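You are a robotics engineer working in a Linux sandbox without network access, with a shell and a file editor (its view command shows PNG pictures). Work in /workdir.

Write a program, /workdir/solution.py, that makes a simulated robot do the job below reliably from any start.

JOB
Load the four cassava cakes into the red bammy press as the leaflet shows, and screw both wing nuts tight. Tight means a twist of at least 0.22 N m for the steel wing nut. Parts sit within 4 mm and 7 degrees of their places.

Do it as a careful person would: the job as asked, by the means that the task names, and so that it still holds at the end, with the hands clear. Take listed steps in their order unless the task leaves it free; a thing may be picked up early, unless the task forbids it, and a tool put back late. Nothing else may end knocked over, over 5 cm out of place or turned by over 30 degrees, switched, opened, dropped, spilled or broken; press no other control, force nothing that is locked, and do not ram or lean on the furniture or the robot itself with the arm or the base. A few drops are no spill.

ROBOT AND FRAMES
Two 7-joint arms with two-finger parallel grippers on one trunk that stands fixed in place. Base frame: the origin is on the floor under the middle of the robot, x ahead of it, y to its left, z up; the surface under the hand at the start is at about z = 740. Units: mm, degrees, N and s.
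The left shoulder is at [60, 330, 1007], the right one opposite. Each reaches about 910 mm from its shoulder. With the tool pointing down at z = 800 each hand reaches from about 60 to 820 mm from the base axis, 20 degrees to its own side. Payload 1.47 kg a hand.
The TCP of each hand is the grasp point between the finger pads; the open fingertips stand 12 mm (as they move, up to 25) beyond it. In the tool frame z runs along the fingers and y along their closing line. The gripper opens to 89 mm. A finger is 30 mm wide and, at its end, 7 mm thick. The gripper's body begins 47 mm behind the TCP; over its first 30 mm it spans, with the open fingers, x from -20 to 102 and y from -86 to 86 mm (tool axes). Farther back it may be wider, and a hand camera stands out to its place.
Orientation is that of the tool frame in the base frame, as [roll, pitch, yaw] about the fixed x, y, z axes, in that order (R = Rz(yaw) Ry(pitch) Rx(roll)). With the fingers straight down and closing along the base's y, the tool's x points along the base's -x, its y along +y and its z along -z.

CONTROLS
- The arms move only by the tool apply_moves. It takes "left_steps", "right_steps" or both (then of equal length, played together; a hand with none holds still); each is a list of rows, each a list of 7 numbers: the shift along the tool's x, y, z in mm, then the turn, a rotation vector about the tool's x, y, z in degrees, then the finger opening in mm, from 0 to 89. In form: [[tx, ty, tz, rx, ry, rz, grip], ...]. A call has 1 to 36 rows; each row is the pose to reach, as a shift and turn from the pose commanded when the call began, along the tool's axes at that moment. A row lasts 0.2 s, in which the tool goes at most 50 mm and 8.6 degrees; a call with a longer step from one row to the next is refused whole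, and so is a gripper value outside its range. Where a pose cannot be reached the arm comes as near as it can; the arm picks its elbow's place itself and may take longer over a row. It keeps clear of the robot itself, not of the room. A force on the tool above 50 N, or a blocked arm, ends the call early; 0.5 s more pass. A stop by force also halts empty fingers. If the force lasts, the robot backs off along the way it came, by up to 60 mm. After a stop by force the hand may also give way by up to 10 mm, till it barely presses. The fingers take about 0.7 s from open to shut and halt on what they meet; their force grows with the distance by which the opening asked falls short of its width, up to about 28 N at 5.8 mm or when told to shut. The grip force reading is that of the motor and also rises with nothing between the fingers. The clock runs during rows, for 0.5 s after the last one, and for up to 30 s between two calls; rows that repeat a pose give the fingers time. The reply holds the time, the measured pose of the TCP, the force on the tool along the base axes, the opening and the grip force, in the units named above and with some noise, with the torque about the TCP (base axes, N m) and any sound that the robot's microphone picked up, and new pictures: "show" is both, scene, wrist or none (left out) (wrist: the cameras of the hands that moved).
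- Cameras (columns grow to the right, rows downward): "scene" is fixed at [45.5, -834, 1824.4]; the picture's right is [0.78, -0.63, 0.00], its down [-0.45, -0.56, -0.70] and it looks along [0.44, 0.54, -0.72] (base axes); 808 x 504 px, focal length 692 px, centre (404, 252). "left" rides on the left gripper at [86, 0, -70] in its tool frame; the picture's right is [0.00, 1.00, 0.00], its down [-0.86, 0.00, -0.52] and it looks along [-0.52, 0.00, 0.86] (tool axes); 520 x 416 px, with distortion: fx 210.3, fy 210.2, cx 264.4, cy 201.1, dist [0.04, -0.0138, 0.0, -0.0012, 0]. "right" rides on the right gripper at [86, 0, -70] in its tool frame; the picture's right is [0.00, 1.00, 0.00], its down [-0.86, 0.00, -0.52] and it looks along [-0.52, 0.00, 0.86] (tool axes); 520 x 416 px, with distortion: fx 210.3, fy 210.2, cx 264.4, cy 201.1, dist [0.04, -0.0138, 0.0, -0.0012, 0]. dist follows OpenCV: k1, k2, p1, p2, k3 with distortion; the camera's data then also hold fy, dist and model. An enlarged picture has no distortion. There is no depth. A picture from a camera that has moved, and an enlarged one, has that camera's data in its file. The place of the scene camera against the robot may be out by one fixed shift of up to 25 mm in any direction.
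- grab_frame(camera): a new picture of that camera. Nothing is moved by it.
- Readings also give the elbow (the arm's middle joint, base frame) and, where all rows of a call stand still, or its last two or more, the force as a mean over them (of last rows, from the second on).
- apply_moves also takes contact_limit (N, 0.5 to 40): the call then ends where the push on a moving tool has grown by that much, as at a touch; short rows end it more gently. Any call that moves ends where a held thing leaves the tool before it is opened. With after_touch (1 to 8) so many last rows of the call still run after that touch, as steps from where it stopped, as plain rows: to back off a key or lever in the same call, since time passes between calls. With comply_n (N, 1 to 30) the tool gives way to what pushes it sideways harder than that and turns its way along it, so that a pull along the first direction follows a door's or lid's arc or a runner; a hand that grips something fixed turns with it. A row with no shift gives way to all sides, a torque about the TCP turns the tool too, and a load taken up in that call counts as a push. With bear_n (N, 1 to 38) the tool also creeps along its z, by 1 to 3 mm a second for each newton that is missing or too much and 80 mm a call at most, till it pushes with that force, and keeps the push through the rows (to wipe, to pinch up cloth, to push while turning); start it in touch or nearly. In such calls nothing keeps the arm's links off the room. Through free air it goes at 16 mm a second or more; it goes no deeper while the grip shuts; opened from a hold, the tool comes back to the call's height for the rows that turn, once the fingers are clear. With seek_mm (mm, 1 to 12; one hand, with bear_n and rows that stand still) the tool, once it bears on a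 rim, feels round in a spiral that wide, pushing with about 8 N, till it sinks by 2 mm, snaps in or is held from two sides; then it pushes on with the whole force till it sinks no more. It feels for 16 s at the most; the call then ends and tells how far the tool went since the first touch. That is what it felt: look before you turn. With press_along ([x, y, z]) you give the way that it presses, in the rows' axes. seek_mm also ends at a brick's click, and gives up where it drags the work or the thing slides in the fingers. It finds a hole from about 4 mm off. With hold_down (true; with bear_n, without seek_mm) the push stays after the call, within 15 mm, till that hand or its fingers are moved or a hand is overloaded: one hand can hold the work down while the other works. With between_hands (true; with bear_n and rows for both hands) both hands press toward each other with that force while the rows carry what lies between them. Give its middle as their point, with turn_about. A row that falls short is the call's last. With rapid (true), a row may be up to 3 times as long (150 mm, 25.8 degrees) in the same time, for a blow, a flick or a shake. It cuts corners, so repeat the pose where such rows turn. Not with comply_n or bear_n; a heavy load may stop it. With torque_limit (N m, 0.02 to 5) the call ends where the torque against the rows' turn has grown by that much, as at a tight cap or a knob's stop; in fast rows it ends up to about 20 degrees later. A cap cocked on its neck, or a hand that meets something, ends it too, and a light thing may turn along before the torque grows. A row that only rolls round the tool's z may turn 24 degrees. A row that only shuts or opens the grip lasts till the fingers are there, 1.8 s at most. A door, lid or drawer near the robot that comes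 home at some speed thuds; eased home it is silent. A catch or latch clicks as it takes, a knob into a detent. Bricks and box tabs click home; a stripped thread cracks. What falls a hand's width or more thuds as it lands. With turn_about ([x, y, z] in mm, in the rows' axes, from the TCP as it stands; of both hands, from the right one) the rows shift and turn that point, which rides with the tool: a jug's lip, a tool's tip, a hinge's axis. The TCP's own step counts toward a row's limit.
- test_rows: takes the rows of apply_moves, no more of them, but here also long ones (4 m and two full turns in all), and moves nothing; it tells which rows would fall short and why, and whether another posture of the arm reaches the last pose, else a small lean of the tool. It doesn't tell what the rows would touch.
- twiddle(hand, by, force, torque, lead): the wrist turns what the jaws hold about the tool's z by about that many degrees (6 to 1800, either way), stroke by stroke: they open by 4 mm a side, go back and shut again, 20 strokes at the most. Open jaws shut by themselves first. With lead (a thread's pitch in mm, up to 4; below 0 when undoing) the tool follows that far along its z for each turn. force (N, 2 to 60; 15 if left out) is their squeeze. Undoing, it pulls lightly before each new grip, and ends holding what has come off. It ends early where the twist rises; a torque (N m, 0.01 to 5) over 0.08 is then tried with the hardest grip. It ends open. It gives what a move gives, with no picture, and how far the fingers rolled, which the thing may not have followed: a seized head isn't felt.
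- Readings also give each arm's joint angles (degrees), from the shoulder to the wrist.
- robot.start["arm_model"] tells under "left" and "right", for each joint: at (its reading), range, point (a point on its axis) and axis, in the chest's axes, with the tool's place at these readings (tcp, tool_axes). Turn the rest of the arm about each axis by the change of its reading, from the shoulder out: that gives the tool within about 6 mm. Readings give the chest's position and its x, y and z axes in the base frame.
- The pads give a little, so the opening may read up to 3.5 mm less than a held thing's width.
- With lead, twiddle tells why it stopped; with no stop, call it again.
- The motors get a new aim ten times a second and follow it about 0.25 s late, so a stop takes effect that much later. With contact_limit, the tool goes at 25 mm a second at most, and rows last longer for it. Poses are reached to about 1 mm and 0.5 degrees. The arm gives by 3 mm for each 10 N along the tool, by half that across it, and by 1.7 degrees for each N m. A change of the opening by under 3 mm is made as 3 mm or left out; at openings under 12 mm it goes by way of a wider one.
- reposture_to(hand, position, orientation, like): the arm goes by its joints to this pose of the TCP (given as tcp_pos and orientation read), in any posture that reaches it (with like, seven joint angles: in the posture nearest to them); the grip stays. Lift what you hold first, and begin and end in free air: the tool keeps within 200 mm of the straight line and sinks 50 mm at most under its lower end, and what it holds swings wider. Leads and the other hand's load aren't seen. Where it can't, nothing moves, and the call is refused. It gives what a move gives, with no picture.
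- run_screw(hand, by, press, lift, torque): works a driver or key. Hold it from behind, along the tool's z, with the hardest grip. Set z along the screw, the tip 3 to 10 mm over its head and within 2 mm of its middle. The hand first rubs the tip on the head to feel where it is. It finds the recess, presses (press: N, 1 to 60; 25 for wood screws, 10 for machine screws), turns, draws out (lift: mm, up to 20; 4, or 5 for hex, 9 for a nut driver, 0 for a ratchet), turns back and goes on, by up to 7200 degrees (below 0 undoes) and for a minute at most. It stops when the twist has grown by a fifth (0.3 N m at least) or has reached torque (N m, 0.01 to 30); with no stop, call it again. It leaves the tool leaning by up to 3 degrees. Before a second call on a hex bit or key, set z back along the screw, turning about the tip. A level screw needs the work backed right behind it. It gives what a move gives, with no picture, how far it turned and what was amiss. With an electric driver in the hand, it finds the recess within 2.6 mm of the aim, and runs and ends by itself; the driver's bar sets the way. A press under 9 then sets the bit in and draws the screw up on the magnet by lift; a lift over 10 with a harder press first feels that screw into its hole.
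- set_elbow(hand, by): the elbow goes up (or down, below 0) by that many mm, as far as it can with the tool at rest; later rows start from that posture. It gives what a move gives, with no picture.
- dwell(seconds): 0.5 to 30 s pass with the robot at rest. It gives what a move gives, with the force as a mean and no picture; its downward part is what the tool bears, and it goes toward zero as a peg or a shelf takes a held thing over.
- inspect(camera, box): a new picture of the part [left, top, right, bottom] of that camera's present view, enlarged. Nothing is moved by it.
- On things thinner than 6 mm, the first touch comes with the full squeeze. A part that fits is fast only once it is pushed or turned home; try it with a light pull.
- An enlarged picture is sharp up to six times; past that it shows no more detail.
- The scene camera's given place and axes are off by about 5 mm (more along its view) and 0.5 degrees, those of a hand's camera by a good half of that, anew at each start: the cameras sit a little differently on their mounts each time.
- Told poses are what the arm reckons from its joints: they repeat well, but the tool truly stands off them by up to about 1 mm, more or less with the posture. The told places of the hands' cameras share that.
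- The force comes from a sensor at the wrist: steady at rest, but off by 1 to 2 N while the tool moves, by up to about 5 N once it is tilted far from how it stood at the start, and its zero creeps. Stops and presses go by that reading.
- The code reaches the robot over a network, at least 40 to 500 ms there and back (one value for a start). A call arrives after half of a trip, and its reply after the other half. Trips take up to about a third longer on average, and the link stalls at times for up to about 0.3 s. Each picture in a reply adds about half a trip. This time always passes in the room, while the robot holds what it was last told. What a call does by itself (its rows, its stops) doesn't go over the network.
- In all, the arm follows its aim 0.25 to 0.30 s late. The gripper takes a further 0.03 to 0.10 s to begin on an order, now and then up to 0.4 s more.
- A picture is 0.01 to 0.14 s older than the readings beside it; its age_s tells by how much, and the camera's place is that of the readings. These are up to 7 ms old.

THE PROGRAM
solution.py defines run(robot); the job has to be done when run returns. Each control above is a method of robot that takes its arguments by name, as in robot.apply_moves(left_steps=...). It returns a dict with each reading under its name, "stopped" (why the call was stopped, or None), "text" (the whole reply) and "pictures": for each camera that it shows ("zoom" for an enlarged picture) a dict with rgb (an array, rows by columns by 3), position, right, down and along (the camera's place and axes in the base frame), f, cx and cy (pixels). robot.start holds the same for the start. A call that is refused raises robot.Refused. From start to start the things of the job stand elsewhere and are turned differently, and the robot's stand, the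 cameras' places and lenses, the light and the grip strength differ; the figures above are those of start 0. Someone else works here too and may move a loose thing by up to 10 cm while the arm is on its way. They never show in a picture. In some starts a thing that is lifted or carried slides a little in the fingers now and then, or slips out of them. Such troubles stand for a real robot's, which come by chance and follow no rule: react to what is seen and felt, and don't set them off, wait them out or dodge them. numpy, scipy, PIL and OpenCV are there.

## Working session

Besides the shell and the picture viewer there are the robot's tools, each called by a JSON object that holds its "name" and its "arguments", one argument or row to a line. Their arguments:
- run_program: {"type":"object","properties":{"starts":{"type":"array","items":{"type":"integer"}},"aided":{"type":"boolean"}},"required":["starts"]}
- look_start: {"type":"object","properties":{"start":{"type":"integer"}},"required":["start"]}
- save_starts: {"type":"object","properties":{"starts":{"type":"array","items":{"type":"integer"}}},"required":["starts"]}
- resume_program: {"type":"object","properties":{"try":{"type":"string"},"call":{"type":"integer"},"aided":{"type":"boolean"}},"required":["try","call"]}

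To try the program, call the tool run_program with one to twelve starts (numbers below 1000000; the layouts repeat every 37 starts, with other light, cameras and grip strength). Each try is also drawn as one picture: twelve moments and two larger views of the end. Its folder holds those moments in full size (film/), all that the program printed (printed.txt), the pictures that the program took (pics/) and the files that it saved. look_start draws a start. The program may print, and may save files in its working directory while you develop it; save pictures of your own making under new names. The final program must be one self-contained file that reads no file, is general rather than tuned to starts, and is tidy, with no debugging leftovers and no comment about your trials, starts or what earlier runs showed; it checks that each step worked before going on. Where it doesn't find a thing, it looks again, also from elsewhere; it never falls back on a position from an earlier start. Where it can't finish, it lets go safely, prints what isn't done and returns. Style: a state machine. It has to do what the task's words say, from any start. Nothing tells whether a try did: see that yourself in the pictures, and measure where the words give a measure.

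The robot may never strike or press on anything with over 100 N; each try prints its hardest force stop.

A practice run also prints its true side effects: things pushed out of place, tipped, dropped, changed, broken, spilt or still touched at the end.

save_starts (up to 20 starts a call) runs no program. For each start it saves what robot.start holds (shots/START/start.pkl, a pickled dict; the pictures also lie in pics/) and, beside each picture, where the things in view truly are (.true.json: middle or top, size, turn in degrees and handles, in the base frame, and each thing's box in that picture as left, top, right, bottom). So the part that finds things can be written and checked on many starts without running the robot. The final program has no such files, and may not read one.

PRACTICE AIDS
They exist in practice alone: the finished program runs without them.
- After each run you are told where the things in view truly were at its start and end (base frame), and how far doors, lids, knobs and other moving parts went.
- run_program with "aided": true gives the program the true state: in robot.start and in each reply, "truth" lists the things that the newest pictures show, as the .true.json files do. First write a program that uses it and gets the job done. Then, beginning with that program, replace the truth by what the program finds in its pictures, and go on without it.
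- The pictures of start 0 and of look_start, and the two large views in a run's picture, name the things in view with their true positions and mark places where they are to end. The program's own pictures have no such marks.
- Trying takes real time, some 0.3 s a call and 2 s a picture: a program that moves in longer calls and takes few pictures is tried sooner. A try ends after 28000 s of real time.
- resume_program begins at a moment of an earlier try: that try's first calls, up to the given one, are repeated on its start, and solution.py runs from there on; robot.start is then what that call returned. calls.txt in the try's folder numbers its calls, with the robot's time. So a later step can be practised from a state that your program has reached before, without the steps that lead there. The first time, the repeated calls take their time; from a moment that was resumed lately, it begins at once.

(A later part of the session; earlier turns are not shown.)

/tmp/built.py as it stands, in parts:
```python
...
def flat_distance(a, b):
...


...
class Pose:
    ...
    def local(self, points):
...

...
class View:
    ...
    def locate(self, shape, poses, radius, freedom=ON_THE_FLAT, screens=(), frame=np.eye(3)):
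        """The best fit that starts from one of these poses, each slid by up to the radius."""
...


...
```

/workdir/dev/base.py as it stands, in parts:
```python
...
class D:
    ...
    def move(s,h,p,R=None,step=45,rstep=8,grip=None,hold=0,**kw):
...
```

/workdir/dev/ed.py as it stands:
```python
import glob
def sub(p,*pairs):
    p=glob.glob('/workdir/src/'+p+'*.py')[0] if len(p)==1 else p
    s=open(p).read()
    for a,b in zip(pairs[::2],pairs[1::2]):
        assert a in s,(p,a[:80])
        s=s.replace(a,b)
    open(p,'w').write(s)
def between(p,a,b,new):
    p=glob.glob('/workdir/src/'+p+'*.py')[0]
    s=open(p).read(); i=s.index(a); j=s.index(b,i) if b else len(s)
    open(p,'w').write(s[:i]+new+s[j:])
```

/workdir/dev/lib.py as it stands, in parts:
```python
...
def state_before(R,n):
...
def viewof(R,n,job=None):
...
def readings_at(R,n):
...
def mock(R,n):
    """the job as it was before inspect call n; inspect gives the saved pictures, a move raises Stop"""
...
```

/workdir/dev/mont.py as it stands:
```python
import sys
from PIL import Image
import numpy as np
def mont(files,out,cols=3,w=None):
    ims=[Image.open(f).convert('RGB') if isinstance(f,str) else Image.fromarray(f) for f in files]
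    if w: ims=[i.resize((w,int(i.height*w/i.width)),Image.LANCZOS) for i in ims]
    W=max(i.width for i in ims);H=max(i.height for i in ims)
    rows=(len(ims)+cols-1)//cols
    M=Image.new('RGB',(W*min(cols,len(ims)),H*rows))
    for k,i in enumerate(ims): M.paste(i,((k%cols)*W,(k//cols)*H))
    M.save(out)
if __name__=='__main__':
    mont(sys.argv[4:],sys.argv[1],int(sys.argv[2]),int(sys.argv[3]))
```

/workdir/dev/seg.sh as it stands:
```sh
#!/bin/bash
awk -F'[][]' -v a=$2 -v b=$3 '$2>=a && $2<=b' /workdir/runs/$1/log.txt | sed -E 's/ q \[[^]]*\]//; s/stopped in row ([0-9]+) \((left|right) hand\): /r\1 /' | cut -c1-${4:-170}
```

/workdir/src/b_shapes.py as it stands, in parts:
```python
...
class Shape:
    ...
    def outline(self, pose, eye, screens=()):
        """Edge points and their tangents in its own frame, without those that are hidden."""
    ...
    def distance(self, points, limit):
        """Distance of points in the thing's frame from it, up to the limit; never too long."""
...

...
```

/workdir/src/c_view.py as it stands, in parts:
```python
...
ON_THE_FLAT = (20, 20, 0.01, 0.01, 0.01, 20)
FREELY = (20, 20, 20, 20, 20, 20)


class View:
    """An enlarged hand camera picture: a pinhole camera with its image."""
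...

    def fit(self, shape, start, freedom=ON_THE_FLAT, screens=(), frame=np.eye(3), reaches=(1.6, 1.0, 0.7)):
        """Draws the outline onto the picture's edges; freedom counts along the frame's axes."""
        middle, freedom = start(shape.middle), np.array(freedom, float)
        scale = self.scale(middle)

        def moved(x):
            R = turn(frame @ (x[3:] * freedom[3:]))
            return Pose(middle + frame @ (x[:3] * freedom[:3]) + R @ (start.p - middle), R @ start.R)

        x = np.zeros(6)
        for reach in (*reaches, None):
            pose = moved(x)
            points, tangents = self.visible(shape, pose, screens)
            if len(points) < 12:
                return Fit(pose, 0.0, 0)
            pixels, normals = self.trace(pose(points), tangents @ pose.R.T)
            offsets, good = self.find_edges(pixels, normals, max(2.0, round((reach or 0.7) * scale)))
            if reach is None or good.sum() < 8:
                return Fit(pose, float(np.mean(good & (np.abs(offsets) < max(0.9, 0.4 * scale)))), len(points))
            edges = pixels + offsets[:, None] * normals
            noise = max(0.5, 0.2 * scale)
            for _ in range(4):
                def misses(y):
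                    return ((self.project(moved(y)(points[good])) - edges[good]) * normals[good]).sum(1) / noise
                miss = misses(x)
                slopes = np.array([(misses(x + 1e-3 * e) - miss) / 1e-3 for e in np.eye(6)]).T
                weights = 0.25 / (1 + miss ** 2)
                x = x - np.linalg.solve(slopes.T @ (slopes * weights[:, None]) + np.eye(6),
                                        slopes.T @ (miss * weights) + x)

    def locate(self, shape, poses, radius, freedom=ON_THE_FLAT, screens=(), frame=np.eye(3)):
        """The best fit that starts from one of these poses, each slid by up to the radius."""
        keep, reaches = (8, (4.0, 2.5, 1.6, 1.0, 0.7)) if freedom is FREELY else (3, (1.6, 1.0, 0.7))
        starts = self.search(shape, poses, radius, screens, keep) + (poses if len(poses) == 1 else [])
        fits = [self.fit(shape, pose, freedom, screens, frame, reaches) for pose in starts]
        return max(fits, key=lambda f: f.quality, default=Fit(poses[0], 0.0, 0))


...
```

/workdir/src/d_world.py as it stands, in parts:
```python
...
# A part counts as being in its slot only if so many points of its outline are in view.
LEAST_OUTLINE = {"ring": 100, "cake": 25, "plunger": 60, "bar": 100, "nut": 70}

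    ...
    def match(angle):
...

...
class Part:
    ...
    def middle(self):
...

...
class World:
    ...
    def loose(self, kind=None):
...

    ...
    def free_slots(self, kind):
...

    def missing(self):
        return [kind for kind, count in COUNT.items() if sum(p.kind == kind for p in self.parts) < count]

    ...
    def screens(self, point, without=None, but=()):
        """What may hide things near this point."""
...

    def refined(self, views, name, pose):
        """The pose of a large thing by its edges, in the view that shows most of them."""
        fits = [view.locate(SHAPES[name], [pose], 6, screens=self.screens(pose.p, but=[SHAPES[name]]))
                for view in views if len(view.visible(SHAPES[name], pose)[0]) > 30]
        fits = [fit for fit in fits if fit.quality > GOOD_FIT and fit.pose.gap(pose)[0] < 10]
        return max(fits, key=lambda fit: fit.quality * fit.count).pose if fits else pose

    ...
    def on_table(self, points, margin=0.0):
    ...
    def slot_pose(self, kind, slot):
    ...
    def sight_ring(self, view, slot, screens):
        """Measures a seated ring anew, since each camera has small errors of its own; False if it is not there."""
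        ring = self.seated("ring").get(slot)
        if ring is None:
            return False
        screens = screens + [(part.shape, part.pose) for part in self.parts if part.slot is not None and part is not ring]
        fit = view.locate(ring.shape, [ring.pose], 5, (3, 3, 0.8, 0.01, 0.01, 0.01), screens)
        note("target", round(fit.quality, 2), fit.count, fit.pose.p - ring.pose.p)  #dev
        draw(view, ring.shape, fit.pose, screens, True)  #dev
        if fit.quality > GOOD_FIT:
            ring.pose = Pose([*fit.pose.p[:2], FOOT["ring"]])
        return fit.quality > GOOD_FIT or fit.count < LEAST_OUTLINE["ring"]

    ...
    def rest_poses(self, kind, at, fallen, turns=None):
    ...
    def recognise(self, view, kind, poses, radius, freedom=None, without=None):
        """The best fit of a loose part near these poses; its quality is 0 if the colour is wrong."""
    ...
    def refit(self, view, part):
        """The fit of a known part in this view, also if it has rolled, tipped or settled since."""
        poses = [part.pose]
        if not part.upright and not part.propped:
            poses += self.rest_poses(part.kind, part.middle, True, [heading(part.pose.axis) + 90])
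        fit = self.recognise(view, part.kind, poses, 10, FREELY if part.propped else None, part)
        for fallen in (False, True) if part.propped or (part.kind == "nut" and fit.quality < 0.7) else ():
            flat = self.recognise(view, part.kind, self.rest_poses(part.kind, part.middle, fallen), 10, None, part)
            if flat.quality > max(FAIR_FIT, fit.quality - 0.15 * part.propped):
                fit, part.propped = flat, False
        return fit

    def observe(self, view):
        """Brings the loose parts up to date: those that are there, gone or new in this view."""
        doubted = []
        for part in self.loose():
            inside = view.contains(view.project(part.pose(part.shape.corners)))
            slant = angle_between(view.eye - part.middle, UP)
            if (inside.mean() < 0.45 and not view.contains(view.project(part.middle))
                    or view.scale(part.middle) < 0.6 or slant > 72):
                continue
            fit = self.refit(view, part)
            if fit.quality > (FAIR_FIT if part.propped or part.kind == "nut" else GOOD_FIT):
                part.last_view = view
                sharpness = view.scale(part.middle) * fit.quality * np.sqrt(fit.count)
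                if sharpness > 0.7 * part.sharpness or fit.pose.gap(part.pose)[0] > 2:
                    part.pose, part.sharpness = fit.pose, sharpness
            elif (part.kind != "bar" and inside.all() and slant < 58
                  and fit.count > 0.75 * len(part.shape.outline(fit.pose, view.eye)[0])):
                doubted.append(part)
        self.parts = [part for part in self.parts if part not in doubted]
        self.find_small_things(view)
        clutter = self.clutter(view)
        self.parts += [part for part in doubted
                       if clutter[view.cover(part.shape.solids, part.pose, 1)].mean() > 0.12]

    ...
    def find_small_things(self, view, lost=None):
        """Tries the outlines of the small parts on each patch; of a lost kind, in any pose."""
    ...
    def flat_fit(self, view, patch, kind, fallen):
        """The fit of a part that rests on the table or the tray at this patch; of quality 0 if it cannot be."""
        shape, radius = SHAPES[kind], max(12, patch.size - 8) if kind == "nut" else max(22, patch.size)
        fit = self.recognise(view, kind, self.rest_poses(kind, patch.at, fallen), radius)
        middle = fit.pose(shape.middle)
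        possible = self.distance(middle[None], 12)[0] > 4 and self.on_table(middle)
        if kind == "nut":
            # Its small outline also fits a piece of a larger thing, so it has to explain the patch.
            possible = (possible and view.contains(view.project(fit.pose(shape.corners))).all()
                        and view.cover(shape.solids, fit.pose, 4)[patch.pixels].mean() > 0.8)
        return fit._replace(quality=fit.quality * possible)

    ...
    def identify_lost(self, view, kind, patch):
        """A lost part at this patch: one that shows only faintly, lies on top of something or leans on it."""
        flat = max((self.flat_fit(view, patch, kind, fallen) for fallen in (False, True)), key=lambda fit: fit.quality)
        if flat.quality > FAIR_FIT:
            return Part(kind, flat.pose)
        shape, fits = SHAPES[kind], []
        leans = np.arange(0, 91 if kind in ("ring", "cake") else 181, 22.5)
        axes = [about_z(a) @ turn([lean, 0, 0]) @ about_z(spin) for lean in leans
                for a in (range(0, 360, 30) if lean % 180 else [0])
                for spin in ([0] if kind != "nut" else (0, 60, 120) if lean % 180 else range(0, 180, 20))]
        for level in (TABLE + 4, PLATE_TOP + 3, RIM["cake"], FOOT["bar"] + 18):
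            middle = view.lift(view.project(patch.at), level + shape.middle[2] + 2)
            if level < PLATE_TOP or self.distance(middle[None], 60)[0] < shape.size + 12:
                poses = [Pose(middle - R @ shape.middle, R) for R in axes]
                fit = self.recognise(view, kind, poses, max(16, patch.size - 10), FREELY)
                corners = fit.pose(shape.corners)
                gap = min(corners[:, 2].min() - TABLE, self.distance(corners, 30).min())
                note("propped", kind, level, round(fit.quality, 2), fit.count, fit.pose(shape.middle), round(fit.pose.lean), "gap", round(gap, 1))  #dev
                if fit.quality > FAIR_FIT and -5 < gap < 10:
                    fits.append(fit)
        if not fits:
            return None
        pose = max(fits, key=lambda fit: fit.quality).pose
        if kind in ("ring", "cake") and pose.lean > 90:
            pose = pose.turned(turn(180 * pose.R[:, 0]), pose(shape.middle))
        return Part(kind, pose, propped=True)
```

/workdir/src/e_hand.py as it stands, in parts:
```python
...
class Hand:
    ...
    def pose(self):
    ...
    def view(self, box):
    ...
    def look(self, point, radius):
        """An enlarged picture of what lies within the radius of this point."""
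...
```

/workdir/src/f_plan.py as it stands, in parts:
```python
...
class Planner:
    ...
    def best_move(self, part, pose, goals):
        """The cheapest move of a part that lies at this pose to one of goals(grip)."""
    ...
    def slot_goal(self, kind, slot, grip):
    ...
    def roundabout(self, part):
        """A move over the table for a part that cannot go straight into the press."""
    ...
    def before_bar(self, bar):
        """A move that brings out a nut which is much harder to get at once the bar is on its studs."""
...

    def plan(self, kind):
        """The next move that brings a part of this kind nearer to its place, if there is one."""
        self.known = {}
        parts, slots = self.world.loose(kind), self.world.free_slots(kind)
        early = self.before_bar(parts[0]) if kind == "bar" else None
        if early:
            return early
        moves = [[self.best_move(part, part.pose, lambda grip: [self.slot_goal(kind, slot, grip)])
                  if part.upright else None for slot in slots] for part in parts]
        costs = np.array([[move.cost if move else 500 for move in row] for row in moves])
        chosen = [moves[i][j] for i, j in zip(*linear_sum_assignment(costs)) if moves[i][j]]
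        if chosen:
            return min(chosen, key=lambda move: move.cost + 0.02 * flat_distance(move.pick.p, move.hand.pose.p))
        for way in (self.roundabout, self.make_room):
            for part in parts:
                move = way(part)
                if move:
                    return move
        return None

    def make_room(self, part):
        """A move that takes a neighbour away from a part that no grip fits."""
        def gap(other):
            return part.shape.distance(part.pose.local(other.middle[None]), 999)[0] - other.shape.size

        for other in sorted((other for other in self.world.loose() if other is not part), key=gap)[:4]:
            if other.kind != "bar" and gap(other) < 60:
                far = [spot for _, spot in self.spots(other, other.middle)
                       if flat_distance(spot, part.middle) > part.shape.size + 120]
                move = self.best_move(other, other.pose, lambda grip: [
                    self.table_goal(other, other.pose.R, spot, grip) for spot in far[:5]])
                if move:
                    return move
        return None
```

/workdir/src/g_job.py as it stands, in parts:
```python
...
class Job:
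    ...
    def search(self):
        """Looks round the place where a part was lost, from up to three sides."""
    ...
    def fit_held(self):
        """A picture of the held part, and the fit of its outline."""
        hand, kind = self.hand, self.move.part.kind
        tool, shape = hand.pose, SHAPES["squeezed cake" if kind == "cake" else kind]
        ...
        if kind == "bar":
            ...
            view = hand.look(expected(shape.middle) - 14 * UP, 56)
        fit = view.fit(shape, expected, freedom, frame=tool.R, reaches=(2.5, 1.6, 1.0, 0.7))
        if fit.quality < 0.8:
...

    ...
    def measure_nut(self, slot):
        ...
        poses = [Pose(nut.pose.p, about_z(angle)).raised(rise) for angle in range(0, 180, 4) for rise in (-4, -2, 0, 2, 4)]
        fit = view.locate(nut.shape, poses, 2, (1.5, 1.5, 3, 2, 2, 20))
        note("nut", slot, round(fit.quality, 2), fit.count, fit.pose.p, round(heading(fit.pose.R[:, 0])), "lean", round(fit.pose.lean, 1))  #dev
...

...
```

```bash
cd /workdir && python - <<'E'
import sys; sys.path.insert(0,'dev')
from lib import *
R='runs/046_start4023'
job=mock(R,200); part=job.move.part; hand=job.move.hand; w=job.world
print(part.pose.p,part.pose.lean,part.propped,part in w.parts)
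v=hand.look(part.middle,95)
for fr in (FREELY,None):
    f=v.locate(part.shape,[part.pose],10,fr or SLIDING,w.screens(part.pose.p,part)); print(f.quality,f.count,f.pose.p,f.pose.lean,len(part.shape.outline(f.pose,v.eye)[0]))
f=w.recognise(v,'ring',[part.pose],10,FREELY,part); print(f.quality)
for fallen in (0,1):
    f=w.recognise(v,'ring',w.rest_poses('ring',part.middle,fallen),10,None,part); print(fallen,f.quality,f.count,f.pose(part.shape.middle))
f=w.refit(v,part); print('refit',f.quality,f.count,f.pose.p,part.propped)
E
dev/seg.sh 046_start4023 198 200 150
```

```text
[ 600.33 -101.63  766.85] 0.2614136727764746 True True
0.46629213483146065 178 [ 599.6  -100.38  764.69] 0.4038131222197244 209
0.9617224880382775 209 [ 600.04 -101.47  766.86] 0.26156185884678074 209
0.46629213483146065
0 0.3533834586466165 133 [599.68 -91.86 758.  ]
1 0.5384615384615384 104 [ 606.52 -108.35  765.67]
refit 0.5384615384615384 104 [ 588.54 -108.51  766.44] False
[198] r inspect [117, 46, 407, 278]
[198] # in slot ring 3 0.27 203 [0.86 1.06 0.8 ] lean 0.6
[198] # propped ring 744.0 0.61 140 [599.01 -88.83 771.2 ] 27 gap -9.8
[198] # propped ring 763.0 0.94 206 [ 600.25 -101.62  784.85] 0 gap -0.3
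[198] # missing []
[198] == choose real 478
[198] # move ring right 3 14 [ 600.25 -101.62  784.85] 0 tilt 0 0
[198] == fetch real 478
[199] r apply 7  t408 [600.7, -101.4, 868.3] [180.0, -0.2, -70.0] F [-0.1, -0.4, -0.1] op 65.0 64.4 0.1 
[200] r inspect [118, 81, 408, 313]
[200] # pick shift [0 0 0] False
[200] == choose real 482
[200] # move plunger right None 0 [631.98  20.65 760.  ] 0 tilt 0 0
[200] == fetch real 484
```

```bash
cd /workdir && python - <<'E'
import re,glob,collections,numpy as np
ev=[];runs=0;carries=collections.Counter()
for f in sorted(glob.glob('runs/0[34]*/log.txt')):
    press=None;kind=None;runs+=1;pick=None;t0=None;last=None
    for l in open(f):
        m=re.match(r'\[\d+\] # calibrated \w+ \w+ \[.*?\] \[(.*?)\]',l)
        if m: press=np.array(m[1].split(),float)
        m=re.match(r'\[\d+\] # move (\w+)',l)
        if m: kind=m[1]; carries[kind]+=1
        m=re.match(r'\[(\d+)\] [lr] apply (\d+) .*?t(\d+) (\[.*?\])',l)
        if m:
            p=np.array(eval(m[4]))
            if 'left the tool' in l and press is not None:
                row=int(re.search(r'row (\d+)',l)[1]); d=np.abs(p-press)[:2]-(48,178)
                ev.append((kind,row,int(m[2]),round(np.linalg.norm(p-last)),round(d.max()),round(p[2]),f[5:-8]))
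            last=p
print(runs,len(ev),carries,collections.Counter(e[0] for e in ev))
print('rows',sorted(e[1] for e in ev))
print('dist',sorted(e[3] for e in ev))
for e in ev:
    if e[4]<25: print(e)
E
```

```text
166 425 Counter({'nut': 492, 'ring': 487, 'cake': 445, 'plunger': 442, 'bar': 115}) Counter({None: 300, 'cake': 70, 'ring': 29, 'nut': 15, 'plunger': 9, 'bar': 2})
rows [1, 1, 1, 1, 1, 1, 1, 1, 1, 1, 1, 1, 1, 1, 1, 1, 1, 1, 1, 1, 1, 1, 1, 1, 1, 2, 2, 2, 2, 2, 2, 2, 2, 2, 2, 2, 2, 2, 2, 2, 2, 2, 2, 2, 2, 2, 2, 2, 2, 3, 3, 3, 3, 3, 3, 3, 3, 3, 3, 3, 3, 3, 3, 3, 3, 3, 3, 3, 3, 3, 3, 3, 3, 3, 3, 3, 3, 3, 3, 3, 3, 3, 3, 3, 3, 3, 3, 3, 3, 3, 3, 3, 3, 3, 3, 3, 3, 3, 3, 3, 3, 3, 3, 3, 3, 3, 3, 3, 3, 3, 3, 3, 3, 3, 3, 3, 3, 3, 3, 3, 3, 3, 3, 3, 3, 3, 3, 3, 3, 3, 3, 3, 3, 3, 3, 3, 3, 3, 3, 3, 3, 3, 3, 3, 3, 3, 3, 3, 3, 3, 3, 3, 3, 3, 3, 3, 3, 3, 3, 3, 3, 3, 3, 3, 3, 3, 3, 3, 3, 3, 3, 3, 3, 3, 3, 3, 3, 3, 3, 3, 3, 3, 3, 3, 3, 3, 3, 3, 3, 3, 3, 3, 3, 3, 3, 3, 3, 3, 3, 3, 3, 3, 3, 3, 3, 3, 3, 3, 3, 3, 3, 3, 3, 3, 3, 3, 3, 3, 3, 3, 3, 3, 3, 3, 3, 3, 3, 3, 3, 3, 3, 3, 3, 3, 3, 3, 3, 3, 3, 3, 3, 3, 3, 3, 3, 3, 3, 3, 3, 3, 3, 3, 3, 3, 3, 3, 3, 3, 3, 3, 3, 3, 3, 3, 3, 3, 3, 3, 3, 3, 3, 3, 3, 3, 3, 3, 3, 3, 3, 3, 3, 3, 3, 3, 3, 3, 3, 3, 3, 3, 3, 3, 3, 3, 3, 3, 3, 3, 3, 3, 3, 3, 3, 3, 3, 3, 3, 3, 3, 3, 3, 3, 3, 3, 3, 3, 3, 3, 3, 3, 3, 3, 3, 3, 3, 3, 3, 3, 3, 3, 4, 4, 4, 4, 4, 4, 4, 4, 4, 4, 4, 4, 4, 4, 4, 4, 5, 5, 5, 5, 5, 5, 5, 5, 5, 5, 5, 5, 5, 5, 5, 5, 5, 5, 5, 5, 5, 5, 5, 5, 6, 6, 6, 6, 6, 6, 6, 6, 6, 7, 7, 7, 7, 7, 7, 7, 7, 7, 7, 8, 8, 8, 9, 9, 9, 9, 9, 9, 9, 10, 10, 10, 10, 10, 11, 11, 11, 11, 12, 12, 12, 14, 14, 14, 15, 15, 16, 16, 16, 16, 17, 17, 19, 21, 29]
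dist [0, 0, 0, 0, 0, 0, 0, 0, 0, 0, 0, 0, 0, 0, 0, 0, 0, 0, 0, 0, 0, 0, 0, 0, 0, 0, 0, 0, 0, 0, 0, 0, 0, 0, 0, 0, 0, 0, 0, 0, 0, 0, 0, 0, 0, 0, 0, 0, 0, 0, 0, 0, 0, 0, 0, 0, 0, 0, 0, 0, 0, 0, 0, 0, 0, 0, 0, 0, 0, 0, 0, 0, 0, 0, 0, 0, 0, 0, 0, 0, 0, 0, 0, 0, 0, 0, 0, 0, 1, 1, 1, 1, 1, 1, 1, 1, 1, 1, 1, 1, 1, 1, 1, 1, 1, 1, 1, 1, 1, 1, 1, 1, 1, 1, 1, 1, 1, 1, 1, 1, 1, 1, 1, 1, 1, 1, 1, 1, 1, 1, 1, 1, 1, 1, 1, 1, 1, 1, 1, 1, 1, 1, 1, 1, 1, 1, 1, 1, 1, 1, 1, 1, 1, 1, 1, 1, 1, 1, 1, 1, 1, 1, 1, 1, 1, 1, 1, 1, 1, 1, 1, 1, 1, 1, 1, 1, 1, 1, 1, 1, 1, 1, 1, 1, 1, 1, 1, 1, 1, 1, 1, 1, 1, 1, 1, 1, 1, 1, 1, 1, 1, 1, 1, 1, 1, 1, 1, 1, 1, 1, 1, 1, 1, 1, 1, 1, 1, 1, 1, 1, 1, 1, 1, 1, 1, 1, 1, 1, 1, 1, 1, 1, 1, 1, 1, 1, 1, 1, 1, 1, 1, 1, 1, 1, 1, 1, 1, 1, 1, 1, 1, 1, 1, 1, 1, 1, 1, 1, 1, 1, 1, 1, 1, 1, 2, 2, 2, 2, 2, 2, 2, 2, 2, 2, 2, 2, 2, 2, 2, 2, 2, 2, 2, 2, 2, 2, 2, 2, 2, 2, 2, 2, 2, 2, 2, 3, 3, 3, 3, 3, 3, 3, 4, 5, 5, 6, 6, 6, 6, 7, 8, 8, 8, 8, 8, 9, 9, 14, 18, 18, 18, 19, 20, 21, 21, 22, 22, 23, 25, 26, 28, 28, 29, 29, 29, 29, 32, 33, 33, 36, 37, 37, 38, 38, 40, 47, 48, 48, 49, 53, 54, 56, 58, 59, 60, 60, 60, 60, 60, 60, 60, 60, 61, 61, 61, 63, 67, 68, 68, 68, 69, 70, 70, 70, 71, 71, 72, 72, 72, 72, 72, 72, 72, 73, 73, 74, 74, 74, 74, 76, 76, 77, 79, 81, 83, 86, 90, 91, 95, 97, 97, 99, 103, 107, 114, 126, 127, 128, 129, 131, 132, 135, 151, 157, 166, 235, 235, 240, 256, 257, 264, 277, 300, 339, 375]
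(None, 3, 3, 1, -48, 797, '030_start125')
(None, 3, 3, 0, -47, 793, '030_start125')
(None, 3, 9, 38, -46, 831, '030_start125')
(None, 3, 3, 1, -47, 797, '030_start125')
(None, 3, 3, 1, -46, 793, '030_start125')
(None, 3, 9, 33, -46, 826, '030_start125')
(None, 3, 3, 1, -47, 796, '030_start125')
(None, 3, 3, 0, -46, 793, '030_start125')
(None, 3, 3, 0, -47, 793, '030_start125')
(None, 3, 3, 1, -46, 793, '030_start125')
(None, 3, 3, 0, -46, 792, '030_start125')
(None, 3, 3, 1, -47, 797, '030_start125')
(None, 3, 3, 1, -47, 792, '030_start125')
(None, 3, 3, 1, -48, 793, '030_start125')
(None, 3, 3, 0, -47, 793, '030_start125')
(None, 3, 3, 1, -47, 793, '030_start125')
(None, 3, 3, 1, -47, 797, '030_start125')
(None, 3, 3, 1, -48, 792, '030_start125')
(None, 3, 3, 1, -48, 793, '030_start127')
(None, 3, 3, 1, -47, 793, '030_start127')
(None, 3, 3, 0, -47, 796, '030_start127')
(None, 3, 9, 40, -48, 836, '030_start127')
(None, 3, 3, 0, -47, 793, '030_start127')
(None, 3, 3, 1, -47, 792, '030_start127')
(None, 3, 3, 1, -47, 793, '030_start127')
(None, 3, 3, 1, -47, 792, '030_start127')
(None, 3, 3, 1, -47, 793, '030_start127')
(None, 3, 3, 0, -46, 793, '030_start128')
(None, 3, 3, 1, -46, 797, '030_start128')
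(None, 3, 3, 0, -47, 798, '030_start128')
(None, 4, 9, 48, -47, 845, '030_start128')
(None, 3, 3, 0, -48, 793, '030_start128')
(None, 3, 3, 0, -47, 794, '030_start128')
(None, 3, 9, 37, -47, 830, '030_start128')
(None, 3, 3, 0, -47, 793, '030_start128')
(None, 3, 3, 0, -47, 793, '030_start152')
(None, 3, 3, 0, -48, 797, '030_start152')
(None, 3, 3, 1, -42, 794, '030_start152')
(None, 3, 3, 1, -47, 796, '030_start152')
(None, 3, 3, 0, -47, 794, '030_start152')
(None, 2, 9, 28, -47, 822, '030_start152')
(None, 3, 3, 0, -47, 792, '030_start152')
(None, 2, 9, 29, -47, 821, '030_start152')
(None, 3, 3, 1, -46, 794, '030_start152')
(None, 3, 3, 1, -46, 796, '030_start152')
(None, 3, 3, 1, -47, 792, '030_start152')
(None, 3, 3, 1, -47, 793, '030_start152')
(None, 3, 3, 1, -46, 797, '030_start152')
(None, 3, 3, 1, -47, 792, '030_start152')
(None, 3, 3, 1, -46, 792, '030_start152')
(None, 3, 3, 1, -47, 792, '030_start152')
(None, 3, 3, 1, -45, 798, '030_start74')
(None, 3, 3, 1, -47, 793, '030_start74')
(None, 3, 3, 0, -47, 793, '030_start74')
(None, 4, 9, 47, -47, 840, '030_start74')
(None, 3, 3, 1, -45, 793, '030_start74')
(None, 2, 9, 21, -47, 818, '030_start78')
(None, 3, 3, 1, -47, 793, '030_start78')
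(None, 5, 10, 37, -48, 830, '030_start78')
(None, 5, 10, 38, -47, 830, '030_start78')
(None, 3, 3, 0, -47, 796, '030_start81')
(None, 3, 3, 1, -47, 793, '030_start84')
(None, 3, 3, 0, -48, 793, '030_start85')
(None, 3, 3, 0, -47, 794, '030_start85')
(None, 3, 3, 1, -46, 794, '030_start85')
(None, 3, 3, 0, -48, 797, '030_start85')
(None, 3, 3, 1, -48, 793, '030_start85')
(None, 3, 3, 1, -46, 793, '030_start85')
(None, 10, 10, 74, -47, 826, '030_start85')
(None, 3, 3, 1, -48, 796, '030_start85')
(None, 3, 3, 0, -48, 792, '030_start85')
(None, 3, 3, 1, -47, 794, '030_start85')
(None, 3, 3, 1, -47, 793, '030_start85')
(None, 3, 3, 0, -48, 793, '030_start85')
(None, 4, 9, 48, -48, 840, '030_start85')
(None, 3, 3, 0, -47, 793, '030_start85')
(None, 3, 3, 0, -47, 793, '030_start85')
(None, 3, 3, 1, -47, 796, '030_start85')
(None, 3, 9, 32, -47, 828, '030_start85')
(None, 6, 10, 49, -46, 828, '030_start85')
(None, 3, 3, 1, -47, 793, '030_start85')
('ring', 9, 22, 97, 8, 833, '031_start129')
('cake', 16, 17, 264, -43, 854, '034_start187')
('ring', 16, 23, 300, -17, 845, '034_start204')
('cake', 16, 23, 235, -3, 896, '036_start261')
('cake', 9, 21, 5, -47, 831, '036_start275')
('cake', 16, 20, 339, -13, 849, '043_start1006')
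('ring', 14, 25, 256, 5, 848, '043_start1019')
('cake', 5, 5, 25, -46, 832, '044_start2073')
('ring', 21, 23, 257, -47, 849, '046_start4023')
```

```bash
cd /workdir && cp -r src dev/src_046 && python - <<'E'
import sys; sys.path.insert(0,'dev')
from ed import *
sub('c','''        keep, reaches = (8, (4.0, 2.5, 1.6, 1.0, 0.7)) if freedom is FREELY else (3, (1.6, 1.0, 0.7))
        starts = self.search(shape, poses, radius, screens, keep) + (poses if len(poses) == 1 else [])
        fits = [self.fit(shape, pose, freedom, screens, frame, reaches) for pose in starts]
''','''        keep, schedules = (8, (NEAR, FAR)) if freedom is FREELY else (3, (NEAR,))
        starts = self.search(shape, poses, radius, screens, keep) + (poses if len(poses) == 1 else [])
        fits = [self.fit(shape, pose, freedom, screens, frame, reaches) for pose, reaches in product(starts, schedules)]
''','''frame=np.eye(3), reaches=(1.6, 1.0, 0.7)):''','''frame=np.eye(3), reaches=NEAR):''',
'''FREELY = (20, 20, 20, 20, 20, 20)
''','''FREELY = (20, 20, 20, 20, 20, 20)
# How far off (mm) the rounds of a fit look for edges.
NEAR, FAR = (1.6, 1.0, 0.7), (4.0, 2.5, 1.6, 1.0, 0.7)
''')
sub('g','reaches=(2.5, 1.6, 1.0, 0.7))','reaches=FAR[1:])',
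 'fit = view.locate(nut.shape, poses, 2, (1.5, 1.5, 3, 2, 2, 20))','fit = view.locate(nut.shape, poses, 5, (1.5, 1.5, 3, 2, 2, 20))')
sub('d','''{"ring": 100, "cake": 25, "plunger": 60, "bar": 100, "nut": 70}''','''{"ring": 130, "cake": 25, "plunger": 90, "bar": 100, "nut": 100}''',
'''fit.count < LEAST_OUTLINE["ring"]''','''fit.count < 100''',
'''    def missing(self):''','''    def on_press(self, part):
        return (np.abs(self.press.local(part.middle)[:2]) < PLATE_HALF).all()

    def open_slots(self, part):
        """The free slots for a part on which no other part has fallen."""
        strays = [other for other in self.loose() if other is not part and self.on_press(other)]
        return [slot for slot in self.free_slots(part.kind)
                if all(flat_distance(other.middle, self.slot_pose(part.kind, slot).p) > other.shape.size + 25
                       for other in strays)]

    def missing(self):''',
'''    def refined(self, views, name, pose):''','''    def support(self, shape, pose, without=None):
        """How far a thing at this pose is from all that could bear it; below 0 it would stick in something."""
        corners = pose(shape.corners)
        return min(corners[:, 2].min() - TABLE, self.distance(corners, 30, without).min())

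    def refined(self, views, name, pose):''',
'''                corners = fit.pose(shape.corners)
                gap = min(corners[:, 2].min() - TABLE, self.distance(corners, 30).min())
''','''                gap = self.support(shape, fit.pose)
''',
'''            if flat.quality > max(FAIR_FIT, fit.quality - 0.15 * part.propped):
''','''            if (flat.quality > max(FAIR_FIT, fit.quality - 0.15 * part.propped)
                    and self.support(part.shape, flat.pose, part) > -5):
''',
'''        possible = self.distance(middle[None], 12)[0] > 4 and self.on_table(middle)
''','''        possible = (self.distance(middle[None], 12)[0] > 4 and self.on_table(middle)
                    and not (np.abs(self.press.local(middle)[:2]) < PLATE_HALF).all())
''',
'''        self.find_small_things(view)
        clutter = self.clutter(view)
''','''        for kind in (None, *{part.kind for part in doubted if part.propped}):
            self.find_small_things(view, kind)
        clutter = self.clutter(view)
''')
sub('d','''    def on_press(self, part):
        return (np.abs(self.press.local(part.middle)[:2]) < PLATE_HALF).all()
''','''    def on_press(self, point):
        return (np.abs(self.press.local(point)[:2]) < PLATE_HALF).all()
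''','self.on_press(other)','self.on_press(other.middle)',
'''        possible = (self.distance(middle[None], 12)[0] > 4 and self.on_table(middle)
                    and not (np.abs(self.press.local(middle)[:2]) < PLATE_HALF).all())
''','''        possible = self.distance(middle[None], 12)[0] > 4 and self.on_table(middle) and not self.on_press(middle)
''')
between('f','    def plan(self, kind):','    def make_room','''    def plan(self, kind):
        """The next move that brings a part of this kind nearer to its place; what has fallen on the press comes first."""
        self.known = {}
        parts = self.world.loose(kind)
        for stray in self.world.loose():
            if self.world.on_press(stray.middle):
                move = stray.kind == kind and self.direct([stray]) or self.roundabout(stray)
                if move:
                    return move
        move = kind == "bar" and self.before_bar(parts[0]) or self.direct(parts)
        for way, part in product((self.roundabout, self.make_room), parts):
            move = move or way(part)
        return move

    def direct(self, parts):
        """The cheapest move straight into the press, of those that share the slots out best."""
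        kind = parts[0].kind
        moves = [[self.best_move(part, part.pose, lambda grip: [self.slot_goal(kind, slot, grip)])
                  if part.upright and slot in self.world.open_slots(part) else None
                  for slot in self.world.free_slots(kind)] for part in parts]
        costs = np.array([[move.cost if move else 500 for move in row] for row in moves])
        chosen = [moves[i][j] for i, j in zip(*linear_sum_assignment(costs)) if moves[i][j]]
        return min(chosen, key=lambda move: move.cost + 0.02 * flat_distance(move.pick.p, move.hand.pose.p), default=None)

''')
E
cat > dev/stray.py <<'E'
import sys; sys.path.insert(0,'/workdir/dev')
from lib import *
import lib
R='runs/'+sys.argv[1]; kind=sys.argv[2]
for n in map(int,sys.argv[3:]):
    job=state_before(R,n); v=viewof(R,n,job); w=job.world; t=time.time()
    before=[(p.middle.round().astype(int).tolist(),round(p.pose.lean)) for p in w.loose(kind)]
    print(n,'before',before)
    w.observe(v); w.find_small_things(v,kind)
    print(n,'after',[(p.middle.round().astype(int).tolist(),round(p.pose.lean),int(p.propped)) for p in w.loose(kind)],round(time.time()-t,1))
    job.hands[0].readings.update(readings_at(R,n))
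    m=job.planner.plan(kind); print('  plan',m and (m.part.kind,m.hand.name,m.slot,round(m.cost),m.part.middle.round()))
E
python dev/stray.py 046_start4023 ring 48 156 174 176 196 200 2>&1 | cut -c1-190
```

```text
48 before [([583, 160, 758], 0), ([403, 66, 758], 0), ([821, 116, 758], 0)]
    propped ring 744.0 0.76 155 [ 614.53 -154.47  774.36] 72 gap -9.0
    propped ring 763.0 0.78 185 [ 610.78 -142.17  785.52] 72 gap -4.4
    propped ring 840.0 0.79 185 [585.38 -96.46 861.21] 71 gap 13.9
48 after [([583, 160, 758], 0, 0), ([403, 66, 758], 0, 0), ([821, 116, 758], 0, 0), ([611, -142, 786], 72, 1)] 4.0
  plan ('ring', 'right', None, 52, array([ 611., -142.,  786.]))
156 before [([821, 116, 758], 0), ([611, -142, 786], 72)]
    propped ring 744.0 0.0 107 [ 562.35 -158.1   763.79] 86 gap -7.7
    propped ring 763.0 0.94 128 [ 600.81 -139.92  792.57] 90 gap -7.2
    propped ring 796.0 0.73 175 [ 558.91 -118.54  818.63] 94 gap 7.1
    propped ring 840.0 0.77 180 [556.38 -72.43 860.83] 94 gap 11.6
156 after [([821, 116, 758], 0, 0), ([611, -142, 786], 72, 1), ([559, -119, 819], 86, 1)] 3.0
  plan ('ring', 'right', None, 47, array([ 611., -142.,  786.]))
174 before [([611, -142, 786], 72), ([559, -117, 822], 86)]
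    propped ring 744.0 0.73 162 [ 534.5  -189.21  765.13] 41 gap -8.8
    propped ring 763.0 0.6 186 [ 608.88 -181.52  788.52] 40 gap -3.3
174 after [([559, -117, 822], 86, 1), ([609, -182, 789], 40, 1)] 3.8
  plan ('ring', 'right', None, 38, array([ 559., -117.,  822.]))
176 before [([559, -117, 822], 86)]
    propped ring 744.0 0.51 134 [ 595.89 -115.83  758.96] 18 gap -9.8
    propped ring 763.0 0.37 185 [ 603.35 -166.25  781.38] 44 gap -9.3
    propped ring 744.0 0.67 154 [ 540.11 -126.69  765.25] 57 gap -9.5
    propped ring 763.0 0.68 186 [ 555.76 -136.25  793.12] 57 gap -0.3
    propped ring 744.0 0.0 55 [ 569.06 -140.33  766.13] 60 gap -15.0
    propped ring 763.0 0.38 168 [ 601.85 -116.13  779.4 ] 22 gap -7.0
    propped ring 796.0 0.63 155 [ 579.18 -141.82  816.52] 58 gap -7.0
    propped ring 744.0 0.0 55 [ 569.06 -140.33  766.13] 60 gap -15.0
    propped ring 763.0 0.38 168 [ 601.85 -116.13  779.4 ] 22 gap -7.0
    propped ring 796.0 0.63 155 [ 579.18 -141.82  816.52] 58 gap -7.0
176 after [([556, -136, 793], 57, 1)] 6.9
  plan ('ring', 'right', None, 41, array([ 556., -136.,  793.]))
196 before [([559, -130, 797], 60)]
    propped ring 744.0 0.49 143 [ 608.51 -105.61  775.43] 22 gap -9.8
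    propped ring 763.0 0.83 162 [ 600.29 -101.9   786.15] 0 gap 1.0
    propped ring 796.0 0.67 166 [ 600.71 -101.47  818.97] 71 gap 13.5
196 after [([600, -102, 786], 0, 1)] 2.1
  plan ('ring', 'right', 3, 14, array([ 600., -102.,  786.]))
200 before [([600, -102, 785], 0)]
200 after [([600, -101, 783], 0, 1)] 0.3
  plan ('ring', 'right', 3, 14, array([ 600., -101.,  783.]))
```

```bash
cd /workdir; ls; ls dev; wc -l src/*.py
```

```text
__pycache__
dev
pics
runs
shots
solution.py
src
start0
tmp_a.py
tmp_b.py
view
__pycache__
barhole.py
barlook.py
base.py
build.py
built_040.py
built_044.py
built_045.py
cakestat.py
devsol.py
dimfit.py
drawworld.py
ed.py
exp_cake.py
exp_close.py
exp_grab.py
exp_hang.py
exp_nut.py
exp_sag.py
firstlast.py
fix11.npy
fix11b.npy
harness.py
kin.py
lg.sh
lib.py
lint.py
mont.py
nutmap.py
nuttest.py
odd.sh
plantest.py
press.pkl
res.sh
seg.sh
sets.py
sm.sh
src_046
stray.py
studpic.py
studtest.py
studtop.py
survey_collect.py
surveytest.py
tr.py
vanish.py
vis.py
wedgetest.py
   134 src/a_head.py
   211 src/b_shapes.py
   170 src/c_view.py
   434 src/d_world.py
   306 src/e_hand.py
   315 src/f_plan.py
   543 src/g_job.py
  2113 total
```

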